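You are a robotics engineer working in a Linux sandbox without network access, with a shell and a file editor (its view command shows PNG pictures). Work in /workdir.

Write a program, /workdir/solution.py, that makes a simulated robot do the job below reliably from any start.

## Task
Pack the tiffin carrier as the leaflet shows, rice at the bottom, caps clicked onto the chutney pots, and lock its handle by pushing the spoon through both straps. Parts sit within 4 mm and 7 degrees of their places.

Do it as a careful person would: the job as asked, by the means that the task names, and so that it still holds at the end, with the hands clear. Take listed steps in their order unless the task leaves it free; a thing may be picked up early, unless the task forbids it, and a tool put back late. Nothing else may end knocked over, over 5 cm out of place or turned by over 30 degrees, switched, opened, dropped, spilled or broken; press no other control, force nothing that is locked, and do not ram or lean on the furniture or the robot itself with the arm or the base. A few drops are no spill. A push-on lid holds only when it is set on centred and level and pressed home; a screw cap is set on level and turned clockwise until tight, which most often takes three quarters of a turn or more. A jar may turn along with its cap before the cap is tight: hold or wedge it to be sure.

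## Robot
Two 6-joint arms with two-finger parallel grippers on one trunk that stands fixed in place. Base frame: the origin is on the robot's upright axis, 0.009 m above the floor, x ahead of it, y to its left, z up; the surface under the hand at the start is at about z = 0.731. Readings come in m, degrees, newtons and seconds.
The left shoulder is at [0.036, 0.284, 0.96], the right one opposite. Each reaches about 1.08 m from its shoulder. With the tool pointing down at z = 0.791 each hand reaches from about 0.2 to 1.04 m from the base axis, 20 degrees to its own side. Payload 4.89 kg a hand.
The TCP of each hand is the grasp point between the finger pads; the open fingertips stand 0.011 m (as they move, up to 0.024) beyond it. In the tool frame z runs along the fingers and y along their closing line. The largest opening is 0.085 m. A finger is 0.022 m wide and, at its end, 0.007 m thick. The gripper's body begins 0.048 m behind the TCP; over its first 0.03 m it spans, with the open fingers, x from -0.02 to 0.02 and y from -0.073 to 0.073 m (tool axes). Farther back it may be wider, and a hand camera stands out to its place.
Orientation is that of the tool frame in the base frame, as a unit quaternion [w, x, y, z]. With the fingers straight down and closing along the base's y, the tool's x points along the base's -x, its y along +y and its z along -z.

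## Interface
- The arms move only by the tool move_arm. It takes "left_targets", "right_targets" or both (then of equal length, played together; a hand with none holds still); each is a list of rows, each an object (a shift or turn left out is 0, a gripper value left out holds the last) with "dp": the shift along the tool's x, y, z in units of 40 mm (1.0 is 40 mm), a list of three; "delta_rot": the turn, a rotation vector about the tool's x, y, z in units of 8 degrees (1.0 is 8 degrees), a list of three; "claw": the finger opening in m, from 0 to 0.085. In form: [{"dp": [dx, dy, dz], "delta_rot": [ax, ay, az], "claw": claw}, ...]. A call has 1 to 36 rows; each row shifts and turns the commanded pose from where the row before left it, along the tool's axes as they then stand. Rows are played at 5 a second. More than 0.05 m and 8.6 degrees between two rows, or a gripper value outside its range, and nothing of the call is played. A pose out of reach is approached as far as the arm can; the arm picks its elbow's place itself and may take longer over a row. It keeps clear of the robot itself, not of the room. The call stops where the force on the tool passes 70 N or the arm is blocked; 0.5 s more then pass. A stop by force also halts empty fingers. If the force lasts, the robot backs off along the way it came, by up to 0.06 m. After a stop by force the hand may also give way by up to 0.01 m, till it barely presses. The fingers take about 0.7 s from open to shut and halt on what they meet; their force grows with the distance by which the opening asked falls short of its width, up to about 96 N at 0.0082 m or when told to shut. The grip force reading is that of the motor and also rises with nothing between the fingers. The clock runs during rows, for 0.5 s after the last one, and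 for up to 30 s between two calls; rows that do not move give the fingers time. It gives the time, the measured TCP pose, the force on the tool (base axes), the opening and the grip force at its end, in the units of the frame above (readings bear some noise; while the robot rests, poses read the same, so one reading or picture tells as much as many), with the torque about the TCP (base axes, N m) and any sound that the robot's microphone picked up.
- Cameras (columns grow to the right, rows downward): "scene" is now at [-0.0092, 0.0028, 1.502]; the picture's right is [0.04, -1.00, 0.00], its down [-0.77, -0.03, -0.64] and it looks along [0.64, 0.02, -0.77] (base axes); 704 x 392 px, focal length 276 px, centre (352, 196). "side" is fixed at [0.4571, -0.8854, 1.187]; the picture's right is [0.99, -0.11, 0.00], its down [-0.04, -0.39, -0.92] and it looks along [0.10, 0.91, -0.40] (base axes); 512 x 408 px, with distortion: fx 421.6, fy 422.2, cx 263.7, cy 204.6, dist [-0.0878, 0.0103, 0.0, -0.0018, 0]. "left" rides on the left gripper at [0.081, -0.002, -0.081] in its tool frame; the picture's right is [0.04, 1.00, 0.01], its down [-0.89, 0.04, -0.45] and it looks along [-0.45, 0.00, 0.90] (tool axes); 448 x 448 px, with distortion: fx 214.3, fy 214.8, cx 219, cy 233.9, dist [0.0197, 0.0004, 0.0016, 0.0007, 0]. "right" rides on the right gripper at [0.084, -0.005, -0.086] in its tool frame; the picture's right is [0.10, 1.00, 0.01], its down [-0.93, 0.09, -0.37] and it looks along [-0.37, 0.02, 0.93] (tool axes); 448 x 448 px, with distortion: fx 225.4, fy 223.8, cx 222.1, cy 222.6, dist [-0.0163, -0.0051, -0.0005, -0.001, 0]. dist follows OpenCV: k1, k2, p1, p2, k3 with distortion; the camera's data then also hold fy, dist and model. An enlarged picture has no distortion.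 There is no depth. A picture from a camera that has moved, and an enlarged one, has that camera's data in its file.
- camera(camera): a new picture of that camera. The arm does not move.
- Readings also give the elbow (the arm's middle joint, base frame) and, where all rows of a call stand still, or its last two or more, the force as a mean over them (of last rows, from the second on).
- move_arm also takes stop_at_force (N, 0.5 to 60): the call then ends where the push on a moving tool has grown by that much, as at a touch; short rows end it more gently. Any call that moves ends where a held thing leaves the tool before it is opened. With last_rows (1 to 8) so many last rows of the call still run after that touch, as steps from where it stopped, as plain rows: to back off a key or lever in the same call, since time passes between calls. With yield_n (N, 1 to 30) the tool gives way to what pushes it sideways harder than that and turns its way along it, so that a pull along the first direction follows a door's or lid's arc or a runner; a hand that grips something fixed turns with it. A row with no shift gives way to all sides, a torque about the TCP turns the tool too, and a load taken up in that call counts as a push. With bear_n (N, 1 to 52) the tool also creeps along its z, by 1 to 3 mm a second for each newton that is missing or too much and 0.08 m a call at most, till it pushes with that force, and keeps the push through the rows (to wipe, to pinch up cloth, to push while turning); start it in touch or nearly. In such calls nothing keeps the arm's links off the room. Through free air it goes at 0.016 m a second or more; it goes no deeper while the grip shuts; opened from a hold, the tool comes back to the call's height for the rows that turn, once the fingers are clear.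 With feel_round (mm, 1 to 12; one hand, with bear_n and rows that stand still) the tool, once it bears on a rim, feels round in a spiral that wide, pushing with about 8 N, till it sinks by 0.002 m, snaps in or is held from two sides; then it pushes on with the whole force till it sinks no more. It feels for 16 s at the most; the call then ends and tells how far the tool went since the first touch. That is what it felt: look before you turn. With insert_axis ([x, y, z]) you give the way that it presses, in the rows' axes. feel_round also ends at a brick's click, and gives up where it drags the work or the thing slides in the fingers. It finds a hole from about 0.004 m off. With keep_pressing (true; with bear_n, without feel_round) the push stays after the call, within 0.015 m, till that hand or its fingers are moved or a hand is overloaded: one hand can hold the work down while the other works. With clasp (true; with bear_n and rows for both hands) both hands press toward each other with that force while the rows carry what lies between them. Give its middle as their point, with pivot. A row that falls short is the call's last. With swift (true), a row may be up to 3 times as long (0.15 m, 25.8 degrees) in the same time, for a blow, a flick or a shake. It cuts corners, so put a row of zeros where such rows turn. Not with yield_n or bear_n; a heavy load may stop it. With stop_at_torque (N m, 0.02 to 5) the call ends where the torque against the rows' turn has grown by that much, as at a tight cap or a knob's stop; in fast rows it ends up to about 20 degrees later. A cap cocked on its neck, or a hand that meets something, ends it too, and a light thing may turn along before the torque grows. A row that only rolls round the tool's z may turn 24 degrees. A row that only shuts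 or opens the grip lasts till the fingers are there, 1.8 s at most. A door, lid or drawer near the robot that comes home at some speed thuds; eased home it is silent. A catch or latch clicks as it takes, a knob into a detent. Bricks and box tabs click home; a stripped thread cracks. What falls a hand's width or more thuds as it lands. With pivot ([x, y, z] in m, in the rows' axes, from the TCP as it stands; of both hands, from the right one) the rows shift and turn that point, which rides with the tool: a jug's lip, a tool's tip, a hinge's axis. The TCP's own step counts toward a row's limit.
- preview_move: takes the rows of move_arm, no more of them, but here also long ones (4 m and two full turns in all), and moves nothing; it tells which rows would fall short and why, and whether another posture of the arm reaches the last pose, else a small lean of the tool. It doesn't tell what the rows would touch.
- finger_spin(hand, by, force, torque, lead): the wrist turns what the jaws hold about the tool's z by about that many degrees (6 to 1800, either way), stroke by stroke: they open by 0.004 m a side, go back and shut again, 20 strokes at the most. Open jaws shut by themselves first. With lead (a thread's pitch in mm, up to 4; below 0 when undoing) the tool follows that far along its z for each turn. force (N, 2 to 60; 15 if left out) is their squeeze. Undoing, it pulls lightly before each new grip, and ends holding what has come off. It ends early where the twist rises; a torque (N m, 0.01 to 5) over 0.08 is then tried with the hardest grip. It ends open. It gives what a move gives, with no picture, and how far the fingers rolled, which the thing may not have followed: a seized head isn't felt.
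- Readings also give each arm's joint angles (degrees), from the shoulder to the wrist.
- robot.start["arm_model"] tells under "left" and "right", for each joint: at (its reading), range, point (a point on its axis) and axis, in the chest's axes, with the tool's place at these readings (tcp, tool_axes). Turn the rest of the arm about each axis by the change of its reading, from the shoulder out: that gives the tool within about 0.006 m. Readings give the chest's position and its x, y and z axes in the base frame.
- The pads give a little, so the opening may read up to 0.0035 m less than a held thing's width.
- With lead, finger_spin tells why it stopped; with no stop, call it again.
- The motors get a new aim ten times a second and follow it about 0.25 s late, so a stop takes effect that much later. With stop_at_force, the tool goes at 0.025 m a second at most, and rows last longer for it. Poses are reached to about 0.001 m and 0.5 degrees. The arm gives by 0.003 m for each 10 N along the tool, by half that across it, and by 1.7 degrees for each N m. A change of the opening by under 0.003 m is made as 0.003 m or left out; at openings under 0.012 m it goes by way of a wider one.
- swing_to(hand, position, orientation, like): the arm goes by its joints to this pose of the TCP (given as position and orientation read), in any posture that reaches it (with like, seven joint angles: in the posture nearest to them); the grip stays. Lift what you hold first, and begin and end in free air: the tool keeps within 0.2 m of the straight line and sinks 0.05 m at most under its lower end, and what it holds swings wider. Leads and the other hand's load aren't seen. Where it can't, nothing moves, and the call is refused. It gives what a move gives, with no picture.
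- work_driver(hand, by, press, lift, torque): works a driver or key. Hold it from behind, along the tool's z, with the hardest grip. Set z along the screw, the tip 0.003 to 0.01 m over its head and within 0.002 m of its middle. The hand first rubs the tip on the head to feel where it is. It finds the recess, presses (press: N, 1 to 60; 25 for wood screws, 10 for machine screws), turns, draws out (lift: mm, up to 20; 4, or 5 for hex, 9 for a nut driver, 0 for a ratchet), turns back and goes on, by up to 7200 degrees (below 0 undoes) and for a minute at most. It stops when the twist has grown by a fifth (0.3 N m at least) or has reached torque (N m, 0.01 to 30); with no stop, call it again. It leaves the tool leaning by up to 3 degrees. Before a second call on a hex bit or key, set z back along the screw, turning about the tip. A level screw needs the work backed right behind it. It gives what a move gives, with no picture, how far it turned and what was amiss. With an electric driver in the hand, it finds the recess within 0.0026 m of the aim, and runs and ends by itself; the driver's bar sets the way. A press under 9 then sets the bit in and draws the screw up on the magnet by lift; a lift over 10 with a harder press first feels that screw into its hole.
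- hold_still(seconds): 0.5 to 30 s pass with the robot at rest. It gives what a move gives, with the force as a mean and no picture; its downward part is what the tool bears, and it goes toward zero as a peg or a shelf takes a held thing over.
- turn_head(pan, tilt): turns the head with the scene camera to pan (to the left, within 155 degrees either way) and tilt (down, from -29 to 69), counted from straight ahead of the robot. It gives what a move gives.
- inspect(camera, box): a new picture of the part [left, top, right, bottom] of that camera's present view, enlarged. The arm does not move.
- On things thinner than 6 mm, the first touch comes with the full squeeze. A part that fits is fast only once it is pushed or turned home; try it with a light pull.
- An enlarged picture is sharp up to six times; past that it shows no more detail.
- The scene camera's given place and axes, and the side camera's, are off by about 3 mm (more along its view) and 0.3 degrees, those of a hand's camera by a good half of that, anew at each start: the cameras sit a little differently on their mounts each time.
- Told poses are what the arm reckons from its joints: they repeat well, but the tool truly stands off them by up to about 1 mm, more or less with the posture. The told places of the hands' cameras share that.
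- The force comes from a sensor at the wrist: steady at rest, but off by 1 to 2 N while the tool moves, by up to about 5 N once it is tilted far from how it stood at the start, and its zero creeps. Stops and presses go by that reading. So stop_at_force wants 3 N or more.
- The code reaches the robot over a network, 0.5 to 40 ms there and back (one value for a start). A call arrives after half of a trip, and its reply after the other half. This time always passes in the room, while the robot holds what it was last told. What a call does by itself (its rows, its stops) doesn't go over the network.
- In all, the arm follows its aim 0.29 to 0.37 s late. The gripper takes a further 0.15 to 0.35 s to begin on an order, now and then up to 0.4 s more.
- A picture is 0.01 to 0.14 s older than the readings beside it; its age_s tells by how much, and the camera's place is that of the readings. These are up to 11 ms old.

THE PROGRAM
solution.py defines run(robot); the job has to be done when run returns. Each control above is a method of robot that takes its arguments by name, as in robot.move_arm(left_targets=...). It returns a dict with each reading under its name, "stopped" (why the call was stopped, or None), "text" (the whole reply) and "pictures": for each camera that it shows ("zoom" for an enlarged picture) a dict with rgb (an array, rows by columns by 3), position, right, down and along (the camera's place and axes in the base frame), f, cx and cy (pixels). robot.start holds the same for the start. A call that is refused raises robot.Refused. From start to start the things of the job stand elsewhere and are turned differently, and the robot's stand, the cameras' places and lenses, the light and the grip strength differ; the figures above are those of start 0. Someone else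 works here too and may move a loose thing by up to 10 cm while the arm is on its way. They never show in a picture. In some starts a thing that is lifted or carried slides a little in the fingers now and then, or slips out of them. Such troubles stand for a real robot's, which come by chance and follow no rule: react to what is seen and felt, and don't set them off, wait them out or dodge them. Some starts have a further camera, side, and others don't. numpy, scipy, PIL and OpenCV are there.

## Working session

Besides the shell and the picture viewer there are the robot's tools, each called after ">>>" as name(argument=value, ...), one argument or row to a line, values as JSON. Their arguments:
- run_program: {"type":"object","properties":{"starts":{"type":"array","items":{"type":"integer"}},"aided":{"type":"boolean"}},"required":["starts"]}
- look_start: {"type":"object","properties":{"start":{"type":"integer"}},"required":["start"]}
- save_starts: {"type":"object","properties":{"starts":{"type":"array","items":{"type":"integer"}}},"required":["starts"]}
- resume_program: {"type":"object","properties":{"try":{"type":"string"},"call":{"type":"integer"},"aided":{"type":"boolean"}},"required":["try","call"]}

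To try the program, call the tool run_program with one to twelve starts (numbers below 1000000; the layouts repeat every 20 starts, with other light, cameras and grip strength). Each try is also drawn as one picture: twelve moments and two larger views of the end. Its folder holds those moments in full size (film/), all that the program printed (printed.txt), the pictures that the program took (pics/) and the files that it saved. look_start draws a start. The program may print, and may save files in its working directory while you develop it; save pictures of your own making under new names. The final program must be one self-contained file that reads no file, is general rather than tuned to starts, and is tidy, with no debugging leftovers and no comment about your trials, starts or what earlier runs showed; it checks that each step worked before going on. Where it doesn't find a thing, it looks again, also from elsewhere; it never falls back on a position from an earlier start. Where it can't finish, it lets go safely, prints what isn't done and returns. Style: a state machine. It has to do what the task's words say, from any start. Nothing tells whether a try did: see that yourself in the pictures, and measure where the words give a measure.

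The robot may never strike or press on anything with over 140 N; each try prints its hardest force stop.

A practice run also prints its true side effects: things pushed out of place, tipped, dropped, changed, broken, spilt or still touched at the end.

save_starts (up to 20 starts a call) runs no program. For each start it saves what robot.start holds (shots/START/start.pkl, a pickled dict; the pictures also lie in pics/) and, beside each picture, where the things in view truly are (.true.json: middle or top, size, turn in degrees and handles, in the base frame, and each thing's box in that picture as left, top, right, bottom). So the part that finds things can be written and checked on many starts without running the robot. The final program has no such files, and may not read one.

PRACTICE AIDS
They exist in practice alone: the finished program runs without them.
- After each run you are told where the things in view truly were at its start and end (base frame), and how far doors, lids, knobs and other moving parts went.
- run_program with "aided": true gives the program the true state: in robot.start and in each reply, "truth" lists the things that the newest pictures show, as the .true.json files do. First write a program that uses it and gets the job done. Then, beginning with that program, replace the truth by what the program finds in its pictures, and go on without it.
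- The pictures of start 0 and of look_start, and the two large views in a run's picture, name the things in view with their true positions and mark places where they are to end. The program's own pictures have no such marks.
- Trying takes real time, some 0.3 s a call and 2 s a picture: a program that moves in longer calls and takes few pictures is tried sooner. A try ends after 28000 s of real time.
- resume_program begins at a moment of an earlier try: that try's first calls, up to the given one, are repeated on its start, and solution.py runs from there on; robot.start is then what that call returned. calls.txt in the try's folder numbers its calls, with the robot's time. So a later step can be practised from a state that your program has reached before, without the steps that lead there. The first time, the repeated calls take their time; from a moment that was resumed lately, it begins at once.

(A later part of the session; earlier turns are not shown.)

View /workdir/runs/056_start11/film.png

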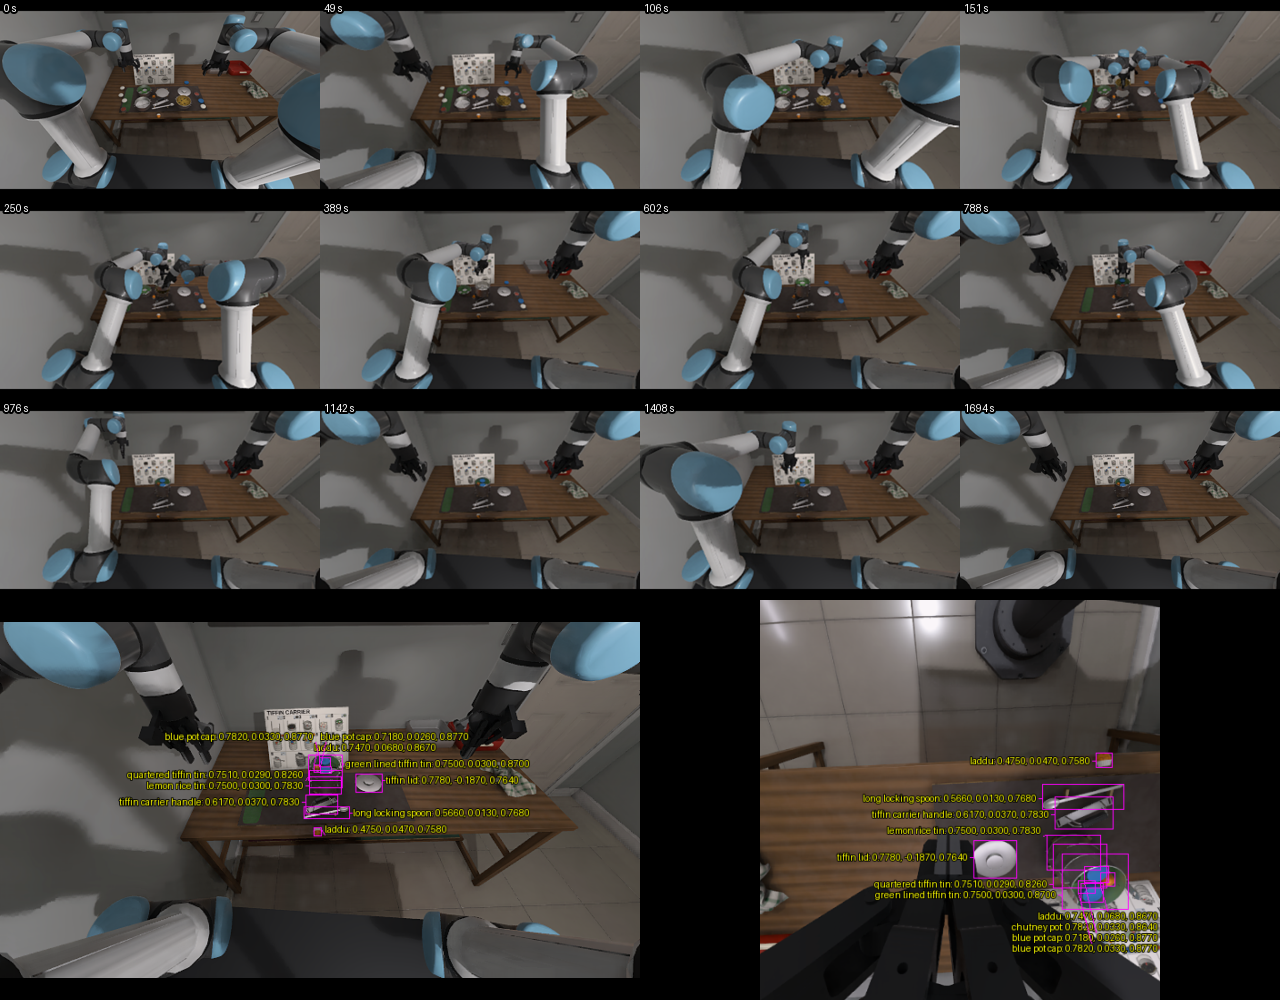

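```bash
cd /workdir; sed -n 560,1000p solution.py
```

```text
            weighted = slopes.T * 2 * trust / (1 + ((errors - slopes @ change) / spread) ** 2) ** 2
            change = np.linalg.solve(weighted @ slopes + np.eye(13), weighted @ errors - gone)
        gone += change
        borne = np.exp(-2 * (errors - slopes @ change) ** 2) * (trust > 0.1)
        quality = borne.sum() / max(len(borne), 0.4 * len(whole.points))
        change *= slack
        about = Pose(middle, pivot.axes)
        pose = about @ turn(*change[3:6]).moved(change[:3]) @ about.inverse() @ found.pose
        nudge = turn(*change[10:]).moved(change[7:10])
        for view in views:
            view.pose = view.pose @ nudge
        found = Fit(pose, found.scale * (1 + change[6]), quality, found.correction @ nudge)
    return found


def refit(kind, views, guesses, scale, slack):
    """The best fit from several guesses. A fit has to be the better the further it lies from the first guess."""
    def merit(found):
        change = guesses[0].inverse() @ found.pose
        return found.quality - 0.02 * (np.linalg.norm(change.p) + abs(change.yaw))
    close = fit(kind, views, guesses[0], scale, slack, CLOSE_REACHES)
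    return max([close] + [fit(kind, views, guess, scale, slack) for guess in guesses], key=merit)


def spot(kind, view, around, extent, scale, yaws=(0,), cell=1.5, most=1):
    """Slides a part's outline over the level plane round a pose; gives the best (score, pose) pairs."""
    margin = int(1.3 * kind.radius * scale / cell) + 3
    xs, ys = (cell * np.arange(-int(half / cell) - margin, int(half / cell) + margin + 1) for half in extent)
    middle = around.p + UP * kind.level * scale
    plane = (middle + lattice(xs, ys, 0)).reshape(len(xs), len(ys), 3)
    blur = 0.4 * cell / view.pixel_size(middle)
    plan = view.sample(cv2.GaussianBlur(view.tones @ np.float32(kind.tint), (0, 0), blur), plane)
    rise = np.tensordot((1, 1j), np.gradient(cv2.GaussianBlur(plan, (0, 0), 0.7)), 1)
    rise *= view.shows(plane) / np.hypot(np.abs(rise), 4)
    scores = []
    for yaw in yaws:
        outline = kind.seen(around @ turn(z=yaw), scale, view.pose.p)
        outline = outline[outline.sense == outline.sense.max()]
        power = 1 if outline.sense[0] else 2    # squaring a direction drops its sign
        rays = outline.points - view.pose.p
        inward = unit(np.cross(outline.tangents, rays)[:, :2])
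        cells = (view.pose.p + rays * (middle - view.pose.p)[2] / rays[:, 2:] - middle)[:, :2] / cell
        cells = np.rint(cells - outline.sense[0] * inward / 2).astype(int) + margin
        stencil = np.zeros((2 * margin + 1,) * 2, complex)
        np.add.at(stencil, tuple(np.clip(cells, 0, 2 * margin).T), (inward @ (1, 1j)) ** power / len(rays))
        scores.append(sum(cv2.matchTemplate(np.float32(half(rise ** power)), np.float32(half(stencil)), cv2.TM_CCORR)
                          for half in (np.real, np.imag)))
    best, turned = np.max(scores, axis=0), np.argmax(scores, axis=0)
    peaks = np.argwhere(best == cv2.dilate(best, np.ones((int(20 / cell) | 1,) * 2)))
    peaks = peaks[np.argsort(-best[tuple(peaks.T)])[:most]]
    return [(float(best[i, j]), around.moved((xs[i + margin], ys[j + margin], 0)) @ turn(z=yaws[turned[i, j]]))
            for i, j in peaks]


def support(kind, views, scale, pose):
    """How well a part's outline at a pose is borne out by the views, from 0 to 1."""
    borne = [np.zeros(1)]
    for view in views:
        outline = kind.seen(pose, scale, view.pose.p)
        _, error, strength = nearest_edges(view, outline, kind.tint, 1.2)
        borne.append((np.clip(strength / 6, 0, 1) * np.exp(-error ** 2))[view.shows(outline.points)])
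    return np.concatenate(borne).mean()


def likeliest(kind, view, scale, poses, most):
    """Those of many poses, all much alike, in which a part's outline lies best on the picture's edges."""
    outline = kind.seen(Pose(), scale, poses[0].inverse() @ view.pose.p)
    points = np.array([pose @ outline.points for pose in poses])
    along = unit(view.pixels(poses[0] @ (outline.points + outline.tangents)) - view.pixels(points[0]))
    rises = np.gradient(cv2.GaussianBlur(view.tones @ np.float32(kind.tint), (0, 0), 1))
    across = np.abs(view.sample(rises[0], points) * along[:, 0] - view.sample(rises[1], points) * along[:, 1])
    return [poses[index] for index in np.argsort(-np.mean(across / (across + 4), axis=1))[:most]]


def triangulate(kind, views, guess, scale, extent, height_known=False):
    """Spots a part near a guess in each view and puts it where the lines of sight meet."""
    guess, lift = guess.levelled(), UP * kind.level * scale
    yaws = range(-6, 7) if len(kind.yaws) > 1 else (0,)
    weights = np.diag([1e-3, 1e-3, 1e3 if height_known else 1e-3])
    total = weights @ (guess.p + lift)
    for view in views:
        _, pose = spot(kind.plain, view, guess, (extent, extent), scale, yaws, 1.0)[0]
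        ray = unit(pose.p + lift - view.pose.p)
        weights += np.eye(3) - np.outer(ray, ray)
        total += view.pose.p - ray * (ray @ view.pose.p)
    return Pose(np.linalg.solve(weights, total) - lift, pose.axes)


def fit_mount(views, tin, scale, scale_slack=0.0):
    """Fits how the camera sits on the hand to views from all round a tin."""
    slack = 8, 8, 8, 0, 0, 0, scale_slack, 2, 2, 2, 0.2, 0.2, 0.2
    return fit(ANY_TIN, views, tin, scale, slack, (6, 4, 3, 2, 1, 0.6, 0.6))


def measure_size(views, tin, scale):
    """A tin's pose and size, from the views of a camera whose place on the hand isn't known well yet."""
    return best_of(fit_mount(views, triangulate(ANY_TIN, views, tin, size, 30), size, 0.03)
                   for size in scale * span(0.95, 1.05, 0.026))


def measure(kind, views, guess, scale, extent=25, twist=90, seated=False):
    """The pose of a part near a guess.

    It counts as level, and if it should be seated as at the height guessed, unless the views clearly say otherwise.
    """
    fits, spin = [], 3 * bool(kind.period)
    for height_known in (True, False) if seated else (False,):
        pose = triangulate(kind, views, guess, scale, extent, height_known)
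        if kind in TINS:
            turned = (pose @ turn(z=yaw) for yaw in span(-twist, twist, 1.5))
            pose = max(turned, key=partial(support, kind, views, scale))
        guesses, rise = ([guess, pose], 0.2) if height_known else ([pose], 5)
        fits.append(refit(kind, views, guesses, scale, (5, 5, rise, 0, 0, spin)))
    lowest = guess.p[2] - 3 if seated else -np.inf
    if fits[-1].pose.p[2] < lowest:
        fits, pose = fits[:1], fits[0].pose
    best = fits[-1] if fits[-1].quality > fits[0].quality + 0.1 else fits[0]
    if kind in (FRAME, LADDU):
        return best
    middle = shift(z=kind.level * scale)
    if seated and kind.proper in TIERS:     # one side may ride on the rim below
        riding = fit(kind, views, best.pose, scale, (2, 2, 3, 3, 3), (1.5, 1, 0.6, 0.6), best.pose @ middle)
        best = riding if riding.pose.tilt > 1 and riding.quality > best.quality + 0.025 else best
    starts = [pose @ middle @ turn(*lean) for lean in (circle(20, 0, 4) if kind.small else [(0, 0)])]
    slack = 5, 5, 5, 15 * (kind.proper is not SPOON), 15, spin     # the spoon is too narrow to show a roll
    tilted = best_of(fit(kind, views, start @ middle.inverse(), scale, slack, WIDE_REACHES, start) for start in starts)
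    margin = 0.06 + 0.07 * kind.small + 0.07 * seated
    return tilted if tilted.quality > best_of(fits).quality + margin and tilted.pose.p[2] > lowest else best


def slid_poses(kind, view, tool, held, scale, hands):
    """Poses into which a part may have slid or turned between the pads."""
    guess, pads = tool @ held, tool @ PADS
    if kind in TINS:
        slid = [tool @ held.raised(z) @ turn(z=yaw) for z, yaw in product((0, 5), (0, 3, -3, 6, -6, 9, -9))]
        sagged = [pads @ turn(x=angle) @ pads.inverse() @ guess for angle in span(-18, 18, 4) if hands == 1]
        return slid[1:] + sagged
    if kind is HANDLE:      # its slots and ends are easily taken for one another, so it takes a fine search
        turned = [pads @ turn(y=angle) @ pads.inverse() @ guess for angle in span(-15, 15, 1.2)]
        slides = lattice(span(-6, 6, 1.2), 0, span(-16, 6, 2)) @ guess.axes.T
        return likeliest(HELD_HANDLE, view, scale, [guess] + [pose.moved(by) for pose in turned for by in slides], 8)
    slides = [shift(x=5), shift(x=-5), shift(z=5), shift(z=-5)]
    slides += [turn(y=angle) for angle in (6, -6, 14, -14) if kind not in (IDLI, LADDU)]
    return [pads @ slide @ pads.inverse() @ guess for slide in slides]


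def measure_held(kind, view, tool, held, scale, hands):
    """The pose of a part in the fingers. A fit has to be the better the further it lies from the last one."""
    guess, sought, doubt = tool @ held, kind.on_any_ground, 0.12
    axes, slack = guess.axes, (1, 1, 0.1 if kind.proper is SPOON else 1, 1.5, 1.5, 2 * bool(kind.period))
    if kind is HANDLE:
        sought, doubt = HELD_HANDLE, 0.02
    elif kind in TINS:      # a tin slides along its wall, and sags only if one hand holds it
        sought, doubt = kind.light_or_dark, 0.03
        axes, slack = tool.axes, (1, 0.1 * hands ** 2, 2, 1.5 if hands == 1 else 0.2, 1.5, 2)
    elif kind.small:        # one view tells little about its distance
        axes, slack = view.pose.axes, (1.5, 1.5, 0.25, 1.5 * (kind in (POT, CAP)))
    fits, merits, starts = [], [], [guess] + slid_poses(kind, view, tool, held, scale, hands)
    for start, reaches in [(guess, CLOSE_REACHES)] + [(start, WIDE_REACHES) for start in starts]:
        found = fit(sought, [view], start, scale, slack, reaches, Pose(tool @ PADS.p, axes))
        fits.append(found)
        merits.append(found.quality - doubt * (np.linalg.norm(found.pose.p - start.p) / 4 + (start is not guess)))
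    return fits[np.argmax(merits)]


def sight_spoon(view, handle, spoon, scale):
    """The spoon's height and pitch. The view is laid onto the handle first, so that its errors cancel."""
    found = best_of(fit(SEATED_HANDLE, [view], pose, scale, (3, 3, 0, 0, 0, 1))
                    for _, pose in spot(SEATED_HANDLE, view, handle, (22, 22), scale, cell=1.0, most=4))
    if found.quality < 0.45:
        return Fit(spoon, scale, 0.0, Pose())
    view.pose = handle @ found.pose.inverse() @ view.pose
    bowl, kind = shift(x=BOWL_AT * scale), SPOON.on_any_ground
    guesses = [spoon @ bowl @ turn(y=pitch).raised(z) @ bowl.inverse()
               for z, pitch in product(span(-6, 6, 1.6), span(-8, 8, 0.7))]
    guesses.sort(key=partial(support, kind, [view], scale), reverse=True)
    return refit(kind, [view], [spoon] + guesses[:6], scale, (0, 0, 3, 0, 2))


@dataclass
class Look:
    """A part's face in a picture: its colour, how much brighter it is than its surroundings, and how broken up."""
    warmth: float
    green: float
    contrast: float
    roughness: float


def look_of(kind, view, pose, scale):
    rings = np.array([circle(kind.radius * share, kind.level, 48) for share in (0.2, 0.4, 0.5, 0.6, 1.25)])
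    tones = view.sample(view.tones, pose @ (scale * rings))
    light = tones[:4].mean(axis=2)
    red, green, blue = np.moveaxis(tones[:4], 2, 0) / light
    return Look(np.median(red - blue), np.percentile(green - np.maximum(red, blue), 75),
                light.mean() / np.median(tones[4]), 10 * np.abs(np.diff(light[2:], 2)).mean() / light.mean())


# How many parts there are of each kind, the least score of their outline, and their look. The larger come first.
SIGNS = {
    LEAFLET: (1, 0.60, lambda look: True),
    FRAME: (1, 0.70, lambda look: look.roughness < 0.3),
    LID: (1, 0.72, lambda look: look.roughness < 0.17),
    RICE_TIN: (1, 0.45, lambda look: look.warmth > 0.22 and look.roughness > 0.3),
    GREEN_TIN: (1, 0.45, lambda look: look.green > 0.075),
    QUARTERED_TIN: (1, 0.45, lambda look: look.warmth <= 0.22 and look.green <= 0.075 and look.roughness >= 0.17),
    SPOON: (1, 0.75, lambda look: True),
    HANDLE: (1, 0.65, lambda look: True),
    TOPPLED_HANDLE: (1, 0.58, lambda look: True),
    CAP: (2, 0.35, lambda look: look.warmth < -0.15),
    POT: (2, 0.50, lambda look: look.warmth > 0.15 and look.green < -0.07),
    LADDU: (2, 0.60, lambda look: look.warmth > 0.3),
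    IDLI: (4, 0.33, lambda look: abs(look.warmth) <= 0.15 and look.contrast > 1.3 and look.roughness < 0.25),
}


def mistaken(kind, views, found):
    """Whether an open tin was taken for the lid, whose outline it has."""
    return kind is LID and all(look_of(LID, view, found.pose, found.scale).roughness > 0.5 for view in views)


def as_it_lies(kind, views, pose, bench):
    """The kind of a part, or its fallen form: that shows by its height, or by whether its hollow side is up."""
    board, scale = bench.board.p[2], bench.scale
    if kind.proper is CAP:
        return UPTURNED_CAP if support(CAP_HOLLOW, views, scale, pose) > 0.25 else CAP
    if kind in (HANDLE, UPTURNED_HANDLE):
        return UPTURNED_HANDLE if 35 < pose.p[2] - board < 70 else HANDLE
    if kind.proper is SPOON:
        off_its_rests = (pose @ (BOWL_AT, 0, 0))[2] < board + 6
        if (off_its_rests or bench.rests) and support(SPOON_HOLLOW, views, scale, pose) < 0.12:
            return UPTURNED_SPOON
        return FLAT_SPOON if off_its_rests else SPOON
    return kind


def recognise(kind, view, around, extent, scale, on_steel=False):
    """A fit for all that looks like a part of a kind, on the level plane round a point."""
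    (count, least, suits), sought = SIGNS[kind], kind.plain
    if on_steel:
        sought, least = sought.on_any_ground, 0.65 * least
    cell = 4 if kind is LEAFLET else 2.5 if len(kind.yaws) > 1 else 1.5
    for score, pose in spot(sought, view, Pose(around), extent, scale, kind.yaws, cell, 4 * count):
        if score > least and suits(look_of(kind, view, pose, scale)):
            found = fit(sought, [view], pose, scale, (4, 4, 0, 0, 0, 3 * bool(sought.period), 0.03))
            found.quality = (score + found.quality) / 2
            if found.quality > least:
                yield found


# ------------------------------------------------------------------------------------------- what is on the bench

@dataclass(eq=False)
class Part:
    kind: Kind
    pose: Pose
    loose: bool = True
    tries: int = 0
    slips: int = 0
    grasps: tuple = ()      # the tool poses in which it has been taken so far
    off_axis: np.ndarray = field(default_factory=lambda: np.zeros(3))   # of a stacked tin: how far from the frame's


class Bench:
    """Where the parts are, as last seen. The board's frame is that of the carrier: x to the left, y to the robot."""

    def __init__(self, frame_pose, scale):
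        self.board, self.scale = frame_pose, scale
        self.frame = Part(FRAME, frame_pose, loose=False)
        self.parts = [self.frame]
        self.rests = None       # where the spoon lay, once it has been taken

    def anchor(self, frame_pose, scale):
        """Takes a better measurement of the frame, and carries the other parts along."""
        for part in self.parts:
            part.pose = Pose(frame_pose.p + (part.pose.p - self.board.p) * scale / self.scale, part.pose.axes)
        self.board = self.frame.pose = frame_pose
        self.scale = scale

    def loose(self, kind=None):
        return [part for part in self.parts if part.loose and kind in (None, part.kind.proper)]

    def solid(self, part):
        return part.pose @ (part.kind.solid * (1 if part.kind is LEAFLET else self.scale))

    def obstacles(self, point, radius, but):
        """Points on each thing that stands near a place."""
        solids = [self.solid(part) for part in self.parts if part is not but]
        solids.append(self.board @ (self.scale * BOARD_SOLID))
        if self.rests:
            solids.append(self.rests @ (self.scale * RESTS_SOLID))
        return [points for solid in solids if len(points := solid[apart(solid, point) < radius])]

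    @property
    def table(self):
        return self.board.p[2] - BOARD_HEIGHT * self.scale

    @property
    def safe_height(self):
        """Nothing but the leaflet reaches this high."""
        return max(self.solid(part)[:, 2].max() for part in self.parts if part.kind is not LEAFLET) + 16

    def aside(self, point):
        """How far a point lies to the left of the carrier."""
        return (self.board.inverse() @ point)[..., 0]

    def in_carrier(self, point):
        return apart(point, self.frame.pose.p) < TIN_RADIUS * self.scale

    def contents(self, tin):
        return [part for part in self.parts if tin.kind in TINS and part.kind.small
                and apart(part.pose.p, tin.pose.p) < TIN_RADIUS and 0 < part.pose.p[2] - tin.pose.p[2] < TIN_PITCH]

    def vacant(self, point, part):
        """Whether a part can be at a point: not under the table, and not in the place of what looks like it."""
        likes = [other for other in self.parts if other is not part
                 and (other.kind.proper is part.kind.proper or (part.kind, other.kind) == (IDLI, LID))]
        return point[2] > self.table - 6 and all(apart(other.pose.p, point) > part.kind.radius for other in likes)

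    def covered(self, view, point, parts):
        """Whether a view shows a point within the outline of one of the parts."""
        pixel = tuple(map(float, view.pixels(point)))
        outlines = (part.kind.plain.seen(part.pose, self.scale, view.pose.p) for part in parts)
        hulls = [self.solid(part) if part.kind is LEAFLET else outline.points[outline.sense > 0]
                 for part, outline in zip(parts, outlines)]
        return any(cv2.pointPolygonTest(cv2.convexHull(np.float32(view.pixels(hull))), pixel, False) > 0
                   for hull in hulls)

    def notice(self, sights):
        """Takes in what is new in some (view, middle, extent), and forgets the places that parts have left."""
        larger = []
        for kind, (count, _, _) in SIGNS.items():
            fixed = [part for part in self.parts if not part.loose]
            count -= sum(part.kind is kind for part in fixed)
            if count == 0 or kind is LEAFLET or kind.lie:
                continue
            finds = [find for view, around, extent in sights
                     for find in recognise(kind, view, around, extent, self.scale)
                     if np.all(np.abs(self.board.inverse() @ find.pose.p) < (570, 340, 100))
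                     and not self.covered(view, find.pose.p + UP * kind.level, fixed + larger)]
            seen = []
            for find in sorted(finds, key=lambda find: -find.quality):
                known = [part for part in self.loose(kind) if apart(part.pose.p, find.pose.p) < 24]
                if not known and len(seen) < count:
                    known = [Part(kind, find.pose)]
                    self.parts += known
                seen += [part for part in known if part not in seen]
            gone = [part for part in self.loose(kind) if part not in seen and (len(seen) == count or any(
                np.all(np.abs(part.pose.p - around)[:2] < extent) for _, around, extent in sights))]
            for part in gone[:max(len(self.loose(kind)) - count, 0)]:
                self.parts.remove(part)
            larger += self.loose(kind)

    def notice_stray(self, kind, sight):
        """Takes in a missing part even where it lies within the outline of another."""
        for find in recognise(kind, *sight, self.scale, on_steel=kind in (HANDLE, SPOON)):
            part = Part(kind, find.pose)
            if not self.loose(kind.proper) and self.vacant(part.pose.p, part):
                self.parts.append(part)

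    def free_spots(self, part):
        """Some places on the board with room round them, the best first. The spoon goes back on its rests."""
        spots = self.board @ (self.scale * lattice(span(-300, 300, 15), span(-20, 150, 15), 0))
        others = np.vstack([self.solid(other)[::3] for other in self.parts if other is not part])
        room = np.array([apart(others, spot).min() for spot in spots]) - part.kind.radius * self.scale
        merits = np.minimum(room, 50) + 0.1 * apart(spots, self.board.p) - 0.12 * np.abs(self.aside(spots))
        chosen = []
        for index in np.argsort(-merits):
            if room[index] >= min(room.max(), 5) and all(apart(spots[index], spot) > 70 for spot in chosen):
                chosen.append(spots[index])
        rests = [self.rests] if part.kind.proper is SPOON and self.rests else []
        return rests + [Pose(spot, self.board.axes) for spot in chosen[:4]]


# -------------------------------------------------------------------------------------------------------- arms

class Arm:
    """One arm with its gripper and camera. While the other arm helps it to carry, both move as one."""

    ROW_SHIFT, ROW_TURN, ROWS_A_SECOND, ROWS_A_CALL = 40.0, 8.0, 5, 36
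    GIVE = 1.7                              # degrees for each newton metre on the tool
    ROOM_LEFT, ROOM_RIGHT = 535.0, 720.0    # how far the bench runs on beside the carrier
    BERTH = 170.0                           # how far camera and wrist stay from the other, parked hand
    ABREAST = 80.0                          # how far the left wrist stays left of the right one when both carry

    def __init__(self, robot, name):
        self.robot, self.name = robot, name
        self.side = 1 if name == "left" else -1
        self.reading = robot.start
        self.goal = self.pose
        self.row_axes = self.pose.axes
        self.camera = Camera(robot, name, self.pose)

        model = robot.start["arm_model"][name]
        joints, axes = 1000 * np.array(model["point"]), np.array(model["axis"])
        self.shoulder = joints[0] + 1000 * np.array(robot.start["chest position"])
        self.span = sum(np.linalg.norm(np.cross(joints[b] - joints[a], axes[1])) for a, b in ((1, 3), (3, 4)))
        self.wrist_aside = (joints[5] - joints[0]) @ axes[1]
        self.wrist_link = abs((joints[6] - joints[5]) @ axes[5])
        self.wrist = -UP * abs((1000 * np.array(model["tcp"]) - joints[5]) @ axes[6])
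        self.parking = down().moved(self.shoulder + (440, self.wrist_aside, 220))
        self.neighbour = self.parking.p * (1, -1, 1)
        self.board = turn(z=90)
        self.other = None
        self.helpers = {}       # the arm that helps, with its tool's pose in this tool's frame
        self.margin = 0.0       # how much it keeps in hand of its reach and of its room
        self.clicked = False

    # ---- readings

    @property
    def pose(self):
        w, x, y, z = self.reading[self.name + "_orientation"]
        axes = Rotation.from_quat([x, y, z, w]).as_matrix()
        return Pose(1000 * np.array(self.reading[self.name + "_position"]), axes)

    @property
    def opening(self):
        return min(1000 * self.reading[self.name + "_gripper_width"], WIDE_OPEN)

    @property
    def squeeze(self):
        return self.reading[self.name + "_grip_force"]

    @property
    def force(self):
        return np.linalg.norm(self.reading[self.name + "_force"])

    @property
    def touched(self):
        return "force" in str(self.reading["stopped"])

    @property
    def mishap(self):
        if "left the tool" in str(self.reading["stopped"]):
            return Trouble("it slipped")
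        return Trouble(f"the {self.name} arm did not get where it was sent")

    # ---- reach

    @property
    def team(self):
```

```bash
cd /workdir && sed -n 1000,1520p solution.py
```

```text
    def team(self):
        return {self: Pose(), **self.helpers}

    def hands(self, tool):
        """Each arm that goes along to a tool pose, with the pose of its own tool."""
        return {arm: tool @ offset for arm, offset in self.team.items()}

    def helped_by(self, helpers):
        """A stand-in for this arm to plan with, which leaves a margin for the load to shift."""
        arm = copy(self)
        arm.helpers, arm.margin = helpers, 12.0
        return arm

    def posture(self, tool):
        """The arm's heading at a tool pose, the tool's turn against that, and where the forearm ends."""
        wrist = tool @ self.wrist - self.shoulder
        heading = np.arctan2(wrist[1], wrist[0]) - np.arcsin(np.clip(self.wrist_aside / np.hypot(*wrist[:2]), -1, 1))
        across = np.array([-np.sin(heading), np.cos(heading), 0])
        joint = wrist - self.wrist_link * unit(np.cross(tool.axes[:, 2], across)) - self.wrist_aside * across
        return np.degrees(heading), wrap((tool @ turn(y=180)).yaw - np.degrees(heading)), joint

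    def yaw(self, tool):
        """The tool's turn about the upright, counted the way round that the wrist turns."""
        return sum(self.posture(tool)[:2])

    def leeway(self, tool):
        """How far a pose lies within the joints' ranges and keeps the arm off the walls."""
        _, twist, joint = self.posture(tool)
        aside = (self.board.inverse() @ (self.shoulder + joint))[0]
        return min(2 * (155 - abs(twist)), np.hypot(*joint[:2]) - 130, self.span - 12 - np.linalg.norm(joint),
                   self.ROOM_LEFT - aside, self.ROOM_RIGHT + aside)

    def reaches(self, tool):
        """Whether a pose is in range and keeps the arms off each other."""
        hands = self.hands(tool).items()
        if self.helpers:
            room = (sum(arm.side * (pose @ arm.wrist)[1] for arm, pose in hands) - self.ABREAST) / 2
        else:
            gaps = tool @ [self.camera.mount.p, self.wrist] - self.neighbour
            room = np.hypot(apart(gaps, 0), np.minimum(gaps[:, 2], 0)).min() - self.BERTH
        return room > self.margin and all(arm.leeway(pose) > self.margin for arm, pose in hands)

    def strain(self, tool):
        """A cost that grows as the hand leans, above all sideways, where the wrist's axes fall into line."""
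        across = turn(z=self.posture(tool)[0]).axes[:, 1]
        sideways = abs(tool.axes[:, 2] @ across)
        wound_up = tool.axes[:, 0] @ unit(np.cross(tool.axes[:, 2], across))
        if tool.axes[2, 2] > 0.2 or sideways > 0.82 or wound_up > 0.75 or self.leeway(tool) < 20:
            return np.inf
        return (1 + tool.axes[2, 2]) ** 2 + sideways ** 4 + 0.1 * wound_up

    def lowest(self, tool):
        """The height of the underside of hand and wrist."""
        forearm = self.shoulder + self.posture(tool)[2]
        return min(lowest_point(tool, 10), (tool @ self.wrist)[2] - 70, forearm[2] - 70)

    def turns_as_one(self, start, end):
        """Whether the wrists of both hands can turn the same way round from one pose to another."""
        return np.ptp([arm.yaw(end @ offset) - arm.yaw(start @ offset) for arm, offset in self.team.items()]) < 180

    def drawn_in(self, pose):
        """The pose, moved level towards the parking place until it is within reach."""
        inward = unit(sum(arm.parking.p - pose.p for arm in self.team) * (1, 1, 0))
        return next(filter(self.reaches, (pose.moved(way * inward) for way in range(0, 200, 10))), pose)

    # ---- moves

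    def steps(self, start, end, speed):
        """Poses along a straight line, one a row, turning the way round that the wrist allows."""
        yaws = self.yaw(start), self.yaw(end)
        leans = [(down(yaw).inverse() @ pose).rotation for pose, yaw in zip((start, end), yaws)]
        swing = abs(yaws[1] - yaws[0]) + np.linalg.norm(leans[1] - leans[0])
        count = int(max(np.linalg.norm(end.p - start.p) * self.ROWS_A_SECOND / speed,
                        swing * len(self.team) / self.ROW_TURN)) + 1
        line = np.linspace(np.r_[start.p, leans[0], yaws[0]], np.r_[end.p, leans[1], yaws[1]], count + 1)
        return [(down(at[6]) @ turn(*at[3:6])).moved(at[:3]) for at in line[1:]]

    def row_to(self, pose, opening):
        """The row that takes the goal to a pose. The robot rounds each row, so the next makes up for that."""
        step = np.round((pose.p - self.goal.p) @ self.row_axes, 1)
        twist = np.round((self.goal.inverse() @ pose).rotation, 2)
        self.goal = self.goal.moved(self.row_axes @ step) @ turn(*twist)
        self.row_axes = self.row_axes @ turn(*twist).axes
        row = {"dp": (step / self.ROW_SHIFT).tolist(), "delta_rot": (twist / self.ROW_TURN).tolist()}
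        return row if opening is None else {**row, "claw": float(np.clip(opening, 0, WIDE_OPEN)) / 1000}

    def play(self, *rows, **options):
        """Plays a list of rows, or one for each hand, and tells whether they ran to their end."""
        targets = {arm.name + "_targets": own for arm, own in zip(self.team, cycle(rows))}
        reading = self.robot.move_arm(**targets, **options)
        for arm in self.team:
            arm.reading = reading
        self.clicked |= "snap" in reading["text"].partition("heard:")[2]
        return not reading["stopped"] and "out of reach" not in reading["text"]

    def catch_up(self, turned=False):
        """Lets the next rows count from where the hands truly are."""
        for arm in self.team:
            if turned:
                arm.row_axes = (turn(*-self.GIVE * np.array(arm.reading[arm.name + "_torque"])) @ arm.pose).axes
            arm.goal = Pose(arm.pose.p, arm.row_axes if turned else arm.goal.axes)

    def try_move(self, *poses, speed=200.0, opening=None, rest=1, **options):
        """Moves through the poses and tells whether the hand got there."""
        path = [self.goal]
        for pose in poses:
            path += self.steps(path[-1], pose, speed)
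        path += path[-1:] * rest
        for first in range(1, len(path), self.ROWS_A_CALL):
            rows = [[arm.row_to(pose @ offset, opening) for pose in path[first:first + self.ROWS_A_CALL]]
                    for arm, offset in self.team.items()]
            if not self.play(*rows, **options):
                turning = np.abs([row["delta_rot"] for row in rows[0]]).sum() * self.ROW_TURN > 0.2
                self.catch_up(turning or len(rows) > 1 or not self.touched)
                return False
        return True

    def move(self, *poses, **options):
        """Moves through the poses into free air, and makes sure by the reading that the hand is there."""
        most = self.force + 7
        for way in (poses, poses[-1:], poses[-1:]):
            if self.force > most or not self.try_move(*way, **options):
                break
            if all(np.linalg.norm(arm.pose.p - arm.goal.p) < 4 for arm in self.team):
                return
            self.catch_up()
        raise self.mishap

    def travel(self, pose, speed=200.0, **options):
        """Moves through free air on a way that stays within reach."""
        self.move(*map(self.drawn_in, self.steps(self.goal, pose, speed)[:-1]), pose, speed=speed, **options)

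    def settle(self, pose):
        """Goes to a pose close by, unless something is in the way, making up for what the arm stands off its goal."""
        for arm in self.team:
            arm.goal = arm.pose
        if self.squeeze > 5:    # hands that hold the same thing must stay as they are to each other
            self.helpers = {helper: self.pose.inverse() @ helper.pose for helper in self.helpers}
        if not (self.try_move(pose, speed=24, rest=2, stop_at_force=4) or self.touched):
            raise self.mishap

    def feel(self, pose, force, speed=20.0, near=0.0):
        """Moves until the hand meets something that doesn't give; returns how far short of the pose it is."""
        short = np.inf
        while not self.try_move(pose, speed=speed, stop_at_force=force):
            before, short = short, np.linalg.norm(pose.p - self.pose.p)
            if not self.touched:
                raise self.mishap
            if short < near or short > before - 0.7:
                return short
        return 0.0

    def standing_off(self, tool, helping):
        """A helping hand's pose, moved away from this hand's."""
        return helping.moved(70 * unit((helping @ self.wrist - tool @ self.wrist) * (1, 1, 0)))

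    def join(self, helper, offset, tool, opening):
        """Brings both hands from their parking places to a pose, first the one on whose side of the bench it is."""
        self.travel(self.parking)
        stations = {self: tool, helper: helper.drawn_in(self.standing_off(tool, tool @ offset))}
        for arm in sorted(stations, key=lambda arm: apart(arm.parking.p, tool.p)):
            arm.travel(stations[arm], opening=opening)
        helper.move(tool @ offset, speed=80)
        self.helpers = {helper: offset}

    def part_ways(self):
        helpers, self.helpers = self.helpers, {}
        for helper in helpers:
            helper.move(helper.drawn_in(self.standing_off(self.goal, helper.goal)), speed=80)
            helper.travel(helper.parking)

    # ---- fingers and camera

    def claw(self, opening):
        self.play([{"claw": float(np.clip(opening, 0, WIDE_OPEN)) / 1000}, {}, {}])

    def pinches(self):
        """Whether the fingers press on something. A light touch takes several readings to tell."""
        forces = [] if self.reading["stopped"] else [self.squeeze]
        while len(forces) < 3 and sum(forces) < 1.05:
            self.play([{}])
            forces.append(self.squeeze)
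        return sum(forces) > 1.05 and any(arm.opening > 1.5 for arm in self.team)

    def spans(self, width):
        return all(abs(arm.opening - width) < min(4.5, 0.7 * width) for arm in self.team)

    def view(self, point, radius):
        return self.camera.view(point, radius, self.pose, self.opening)

    def viewpoint(self, point, direction, distance, yaw):
        """The pose whose camera sees a point, clear of the fingers, from a direction."""
        direction = unit(np.array(direction, float))
        lean = turn(*np.degrees(np.arccos(direction[2])) * unit(np.cross(UP, direction)))
        return (lean @ down(yaw, 8)).moved(point + distance * direction) @ Pose(-self.camera.mount.p)


# ---------------------------------------------------------------------------------------------------- planning

@dataclass
class Hold:
    """How the parts of a kind are gripped and set down."""
    points: list            # the places between the pads, the best first; the fingers close along their y
    width: float
    squeeze: float          # how much less than the width the fingers are told
    bite: float             # how far the fingertips pass the point
    below: float            # how far below the point a corner of a fingertip may reach
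    pitches: tuple          # the leans of the hand that will do, the best first
    near: float = 3.0       # how far short of the seat it may come to rest and count as in
    drop: float = 0.0       # how far above the seat soft food is let go
    play: float = 10.0      # how far the fingers open to let go
    leans: tuple = (0,)     # the leans with which the part may be let go
    rises: tuple = (0, 3)   # how much higher it may be gripped where the fingertips lack room
    dip: float = 0.0        # how far the fingertips feel on for the ground under a flat part

    @property
    def soft(self):
        return self.drop > 0

    @property
    def beyond(self):
        """How far past the seat the hand feels for it."""
        return 0 if self.soft else 8

    def depth(self, pitch, scale):
        """The bite that a lean leaves."""
        lean = np.radians(abs(pitch))
        return min(self.bite * scale, (self.below * scale - 11 * np.sin(lean)) / np.cos(lean))

    def grip(self, point, pitch, scale):
        return point @ down(0, pitch) @ shift(z=self.depth(pitch, scale) - finger_reach(self.width * scale))

    def grips(self, scale):
        """Each (cost, tool pose in the part's frame)."""
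        for rise, (rank, point), pitch in product(self.rises, enumerate(self.points), self.pitches):
            shallow = rise + self.bite * scale - self.depth(pitch, scale)
            cost = 0.15 * shallow + 0.04 * (rank // 2) + 0.004 * abs(pitch - self.pitches[0])
            yield cost, self.grip(point.scaled(scale).raised(rise), pitch, scale)

    def best_grip(self, scale):
        return next(self.grips(scale))[1]

    def opposite_grips(self, grip, scale):
        """Where a second hand, leaning out of the way, can take a tin's rim; in the first hand's frame."""
        point = turn(z=180) @ grip @ down()
        point = point.raised(TIN_HEIGHT * scale - point.p[2])
        return [grip.inverse() @ self.grip(point @ turn(z=yaw), pitch, scale)
                for yaw, pitch in product((0, 180), (31, -31, 36, -36))]


RIM_POINTS = [turn(z=yaw) @ shift(0, y, TIN_HEIGHT) for yaw in (0, 25, -25) for y in (61.3, -61.3)]
STEM_POINTS = [shift(x, 0, 4) @ turn(z=yaw) for x in (15, 0, -15, -30) for yaw in (0, 180)]
STEM_HOLD = Hold(STEM_POINTS, 8.5, 4, 0, 0, (0,), dip=8)
CAP_HOLD = Hold([shift(z=8.5)], 48.8, 2.5, 6, 6, (0, 8, -8, 16, -16), near=2.7, play=3.5)
HOLDS = {
    RICE_TIN: Hold(RIM_POINTS, 3.5, 10, 13.2, 13.2, (0,), near=8),
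    QUARTERED_TIN: Hold(RIM_POINTS, 3.5, 10, 17, 17, (0,), near=2.8),
    GREEN_TIN: Hold(RIM_POINTS, 3.5, 10, 17, 17, (0,), near=2.8),
    IDLI: Hold([shift(z=11.5)], 45.9, 1.5, 10, 10, (0, 12, -12, 22, -22),
               near=5, drop=1.5, play=1.6, leans=(0, 12, -12)),
    POT: Hold([shift(z=21)], 43, 2.2, 8, 9.5, (0, 8, -8, 16, -16), near=4.5, play=3.5),
    CAP: CAP_HOLD,
    LADDU: Hold([shift(z=15.5)], 31.5, 0.25, 9, 13, (0, 10, -10, 20, -20, 30, -30),
                near=5, drop=1.5, play=2.85, leans=(0, 10, -10)),
    LID: Hold([shift(z=16)], 47.3, 6, 4.8, 4.8, (0, 8, -8), near=2),
    HANDLE: Hold([shift(10, 0, 48)], 16.8, 9, 9, 20, (45, 55, 35), near=8),
    SPOON: Hold([shift(77.5, 0, 7.3)], 28.6, 29, 9, 14, (52, 46, 40), near=4, rises=(0, 4)),
    UPTURNED_CAP: CAP_HOLD,
    UPTURNED_HANDLE: Hold([shift(z=2)], 24.5, 6, 9, 9, (0,)),
    TOPPLED_HANDLE: Hold([shift(z=18) @ turn(z=yaw) for yaw in (0, 180)], 4.8, 9, 10, 10, (0,)),
    FLAT_SPOON: STEM_HOLD,
    UPTURNED_SPOON: STEM_HOLD,
}


@dataclass
class Step:
    """A line of the leaflet: a part, the earlier step whose part carries it, and its seat on that part."""
    name: str
    kind: Kind
    base: str
    seat: Pose


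STEPS = [
    Step("rice tin", RICE_TIN, "frame", shift(z=FRAME_FLOOR)),
    Step("quartered tin", QUARTERED_TIN, "rice tin", shift(z=TIN_PITCH)),
    *(Step(f"idli {n}", IDLI, "quartered tin", turn(z=135 + 90 * n) @ shift(36.5, 0, TIN_FLOOR)) for n in (1, 2, 3, 4)),
    Step("green tin", GREEN_TIN, "quartered tin", shift(z=TIN_PITCH)),
    *(Step(f"pot {n}", POT, "green tin", shift(0, y, TIN_FLOOR)) for n, y in ((1, -31.5), (2, 31.5))),
    *(Step(f"cap {n}", CAP, f"pot {n}", shift(z=22.2)) for n in (1, 2)),
    *(Step(f"laddu {n}", LADDU, "green tin", shift(x, 0, TIN_FLOOR)) for n, x in ((1, 38.7), (2, -38.7))),
    Step("lid", LID, "green tin", shift(z=TIN_HEIGHT - 3.4)),
    Step("handle", HANDLE, "frame", shift(z=HANDLE_SEAT)),
    Step("spoon", SPOON, "handle", shift(-17, 0, 4.3) @ turn(z=180)),
]


LIFT, OPEN_TO_TAKE, NUDGE_PLAY, SPOON_STROKE = 45 * UP, 10.0, 2.0, 166.0
SURROUNDS = {IDLI: DIVIDER_TOP, LADDU: LINER_TOP}   # what the fingertips have to stay above in the tins


@dataclass
class Visit:
    """A way for the hand to a goal: freely from the top down to the hover, by feel from there on."""
    cost: float
    goal: Pose
    way: np.ndarray         # from the goal to the hover
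    rest: Pose = None       # where the part then is
    top: Pose = None
    helpers: dict = None    # the arm that goes along

    @property
    def hover(self):
        return self.goal.moved(self.way)


def cheapest(choices):
    return min((choice for choice in choices if choice and choice.cost < np.inf), key=attrgetter("cost"), default=None)


def aloft(arm, bench, tool, load=None):
    """The pose raised until hand and load are at the safe height, with room for the load to sag.

    Where the reach is short, that room is given up and the hand leans towards the shoulder.
    """
    load = np.zeros((1, 3)) if load is None else load
    low = min(lowest_point(tool, 10), (tool @ load)[:, 2].min())
    axis = unit(np.cross(UP, arm.shoulder - tool.p))
    for lean, sag in [(0, 8), (0, 4)] + [(lean, lean) for lean in range(0, 16, 3)]:
        dip = np.linalg.norm(load, axis=1).max() * np.sin(np.radians(sag))
        pose = Pose(tool.p, turn(*lean * axis).axes @ tool.axes).raised(max(bench.safe_height + dip - low, 0))
        if arm.reaches(pose):
            break
    return pose


def risk(arm, obstacles, path, opening):
    """A cost that grows as a hand comes near things, and is infinite where it would touch one."""
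    gaps = np.min([clearances(obstacles, tool, opening) for pose in path for tool in arm.hands(pose).values()], axis=0)
    return np.inf if gaps.min(initial=20) < 1 else np.exp(-gaps / 4).sum()


def safest(arm, bench, part, visits, opening, load=None):
    """The visit that costs least once its risk and the wrist's turn are counted in, if any can be made."""
    twist = arm.posture(arm.goal)[1]
    visits = [replace(visit, cost=visit.cost + 0.0004 * abs(arm.posture(visit.goal)[1] - twist), helpers=arm.helpers)
              for visit in visits if arm.reaches(visit.goal) and arm.reaches(visit.hover)]
    obstacles = visits and bench.obstacles(visits[0].goal.p, 350 if arm.helpers else 220, part)
    bounds = [visit.cost + risk(arm, obstacles, [visit.goal], opening) for visit in visits]
    best = None
    for index in np.argsort(bounds):
        if bounds[index] >= (best.cost - 0.01 if best else np.inf):
            break
        visit = visits[index]
        top = aloft(arm, bench, visit.hover, load)
        if arm.reaches(top):
            path = arm.steps(top, visit.hover, 150) + arm.steps(visit.hover, visit.goal, 90)
            best = cheapest([best, replace(visit, cost=visit.cost + risk(arm, obstacles, path, opening), top=top)])
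    return best


def ways_in(bench, kind, seat, goal):
    """The ways from a goal to its hover that suit a kind of part."""
    if not bench.in_carrier(seat.p):
        return [LIFT]
    if kind is SPOON:
        return [seat.axes[:, 0] * SPOON_STROKE * bench.scale]
    if not kind.small:
        return [bench.frame.pose @ (UP * (STRAP_TOP * bench.scale + 8)) - seat.p]
    height = (30 if kind is CAP else 50) * bench.scale
    return [UP * height] + [unit(UP - goal.axes[:, 2]) * height] * (kind is IDLI)


def plan_release(arm, bench, part, seat, grip, kind=None):
    """The safest way to set a part on a seat, given the tool's pose in the part's frame."""
    kind, hold, scale = kind or part.kind, HOLDS[kind or part.kind], bench.scale
    pivot, visits, inside = Pose(3 * UP, grip.axes), [], bench.in_carrier(seat.p)
    floor = scale * (SURROUNDS.get(kind, -np.inf) - TIN_FLOOR) if inside else bench.board.p[2] - seat.p[2]
    for lean in hold.leans:
        leant = pivot @ turn(y=lean) @ pivot.inverse()
        height = max(0.15 * abs(lean) + hold.drop, floor + 2.2 - lowest_point(leant @ grip, hold.width * scale))
        cost = 0.006 * abs(lean) + 0.02 * max(height, 0)
        for yaw in range(0, 360, kind.period if (inside or kind is SPOON) and kind.period else 15):
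            rest = seat.raised(height) @ turn(z=yaw) @ leant
            visits += [Visit(cost, rest @ grip, way, rest) for way in ways_in(bench, kind, seat, rest @ grip)]
    return safest(arm, bench, part, visits, hold.width * scale + hold.play, grip.inverse() @ (scale * kind.solid))


def plan_put_down(arm, bench, part, held):
    """The way to a free spot. If none is clear, the hand stays turned as it is and has to go by feel."""
    spots = bench.free_spots(part)
    for spot in spots:
        if visit := plan_release(arm, bench, part, spot, held.inverse()):
            return visit
    goal = arm.drawn_in(arm.goal.moved(spots[0].p - (arm.goal @ held).p))
    return Visit(0, goal, LIFT, goal @ held, arm.drawn_in(goal.raised(arm.goal.p[2] - goal.p[2])))


MEETING_TURNS = [turn(*lean) @ down(yaw) for angle in (25, 45, 70, 90) for lean in circle(angle, 0, 36)
                 for yaw in range(0, 360, 30)]


def plan_hand_over(arm, bench, part, grip):
    """Where in mid-air the other hand can best take a fallen part from this one, by the grip that its seat needs."""
    kind, scale, other = part.kind.proper, bench.scale, arm.other
    upright, proper_grip = grip.inverse() @ part.kind.lie.scaled(scale), HOLDS[kind].best_grip(scale)
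    giver, opening = gripper_points(HOLDS[part.kind].width * scale + 5), HOLDS[kind].width * scale + OPEN_TO_TAKE
    offsets = [upright @ turn(z=yaw) @ proper_grip for yaw in range(0, 360, kind.period or 15)]
    risks = {offset: risk(other, [giver], [offset, offset @ shift(z=-30)], opening) for offset in offsets}
    place, visits = (arm.parking.p + other.parking.p) / 2 + (110, 0, 0), []
    for offset, meeting in product(sorted(risks, key=risks.get)[:2], MEETING_TURNS):
        tool = meeting.moved(place)
        hands = (arm, tool), (other, tool @ offset)
        if all(hand.side * (pose @ hand.wrist - place)[1] > 60 for hand, pose in hands):
            lowest = min(place[2] - kind.radius * scale, *(hand.lowest(pose) - 30 for hand, pose in hands))
            cost = risks[offset] + 0.03 * sum(hand.strain(pose) for hand, pose in hands)
            visits.append(Visit(cost, tool.raised(bench.safe_height - lowest), LIFT, helpers={other: offset}))
    return cheapest(visits)


def way_to_meeting(arm, tool):
    """The poses on the way to a steep lean: the hand first turns, then leans, then comes forward."""
    back = tool @ shift(z=-90)
    return [down(arm.yaw(tool)).moved(back.p), back]


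def alike(tool, other):
    return np.linalg.norm(tool.p - other.p) < 5 and abs(tool.axes[:, 1] @ other.axes[:, 1]) > 0.94


def plan_take(arm, bench, part, seat, helper=None):
    """The safest way to take a part so that it can then be set on a seat. Grasps that failed before cost more."""
    kind, hold, scale = part.kind, HOLDS[part.kind], bench.scale
    if kind.lie and not plan_release(arm.other, bench, part, seat, HOLDS[kind.proper].best_grip(scale), kind.proper):
        return None
    best, floor, width = None, min(bench.table, bench.solid(part)[:, 2].min()), hold.width * scale
    for cost, grip in hold.grips(scale):
        goals = [part.pose @ turn(z=yaw) @ grip for yaw in range(0, 360, kind.period or 15)]
        visits = [Visit(cost + 0.2 * sum(alike(goal, tried) for tried in part.grasps), goal, LIFT)
                  for goal in goals if lowest_point(goal, width) > floor + 1]
        teams = [arm.helped_by({helper: offset}) for offset in hold.opposite_grips(grip, scale)] if helper else [arm]
        for team in teams if not best or cost < best.cost else ():
            take = safest(team, bench, part, visits, width + OPEN_TO_TAKE, grip.inverse() @ (scale * kind.solid))
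            if not take or take is not cheapest([best, take]):
                continue
            release = (plan_hand_over(arm, bench, part, grip) if kind.lie
                       else plan_release(team, bench, part, seat, grip))
            if release and team.turns_as_one(take.goal, release.goal):
                best = cheapest([best, replace(take, cost=take.cost + release.cost)])
    return best


def plan_nudge(arm, bench, idli, seat):
    """The safest way to bring the fingertips down beside an idli, just above the dividers and in line with its seat."""
    opening, visits = HOLDS[IDLI].width * bench.scale + 2 * NUDGE_PLAY, []
    floor = seat.p[2] + bench.scale * (DIVIDER_TOP - TIN_FLOOR) + 2.2
    for yaw, pitch in product(range(0, 360, 15), (0, 12, -12)):
        tool = Pose(idli.pose.p, seat.axes) @ down(yaw, pitch) @ shift(z=-finger_reach(opening))
        tool = tool.raised(floor - lowest_point(tool, opening))
        miss = np.cross(tool.axes[:, 1], seat.p - idli.pose.p)[2]
        visits += [Visit(0.08 * miss ** 2, tool, way) for way in ways_in(bench, IDLI, seat, tool)]
    return safest(arm, bench, idli, visits, opening)


def plan_press(arm, bench, cap):
    """The safest way to bring the shut fingertips, or their lower edge if the hand leans, onto a cap's middle."""
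    top = cap.pose.levelled().raised(11 * bench.scale)
    tips = {pitch: shift(11 * np.sign(pitch), 0, -finger_reach(0)) for pitch in (0, 10, -10)}
    visits = [Visit(0.02 * abs(pitch), top @ down(yaw, pitch) @ tips[pitch], 20 * UP)
              for yaw, pitch in product(range(0, 360, 15), tips)]
    return safest(arm, bench, cap, visits, 0)


SWINGS = sorted(range(-165, 181, 15), key=abs)


def vantages(arm, bench, point, directions, distance=300, yaw=None):
    """Poses from which an arm's camera sees a point, leaning the directions towards the arm as far as need be."""
    inward = unit((arm.parking.p - point) * (1, 1, 0))
    leaflets = [bench.solid(part) for part in bench.parts if part.kind is LEAFLET]
    yaw = arm.yaw(arm.goal) if yaw is None else yaw

    def free(pose):
        return (arm.reaches(pose) and lowest_point(pose, 10) > bench.safe_height
                and clearances(leaflets, pose, WIDE_OPEN).min(initial=20) >= 20)

    for lean in np.arange(0, 1.5, 0.15):
        poses, last = [], yaw
        for direction in np.array(directions):
            pose = next(filter(free, (arm.viewpoint(point, direction + lean * inward, distance + further, last + change)
                                      for further in (0, 40, 90) for change in SWINGS)), None)
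            if not pose:
                break
            poses, last = poses + [pose], arm.yaw(pose)
        else:
            return poses
    raise Trouble(f"the {arm.name} camera can't get a view of that place")


# ----------------------------------------------------------------------------------------------------- the job

class State(Enum):
    SURVEY = auto()
    CALIBRATE = auto()
    CHOOSE = auto()
    SEARCH = auto()
    LOOK = auto()
    PLAN = auto()
    TAKE = auto()
    HAND_OVER = auto()
    AIM = auto()
    PLACE = auto()
    THREAD = auto()
    SET_ASIDE = auto()
    NUDGE = auto()
    PRESS = auto()
    CHECK = auto()
    RECOVER = auto()
    FINISH = auto()
```

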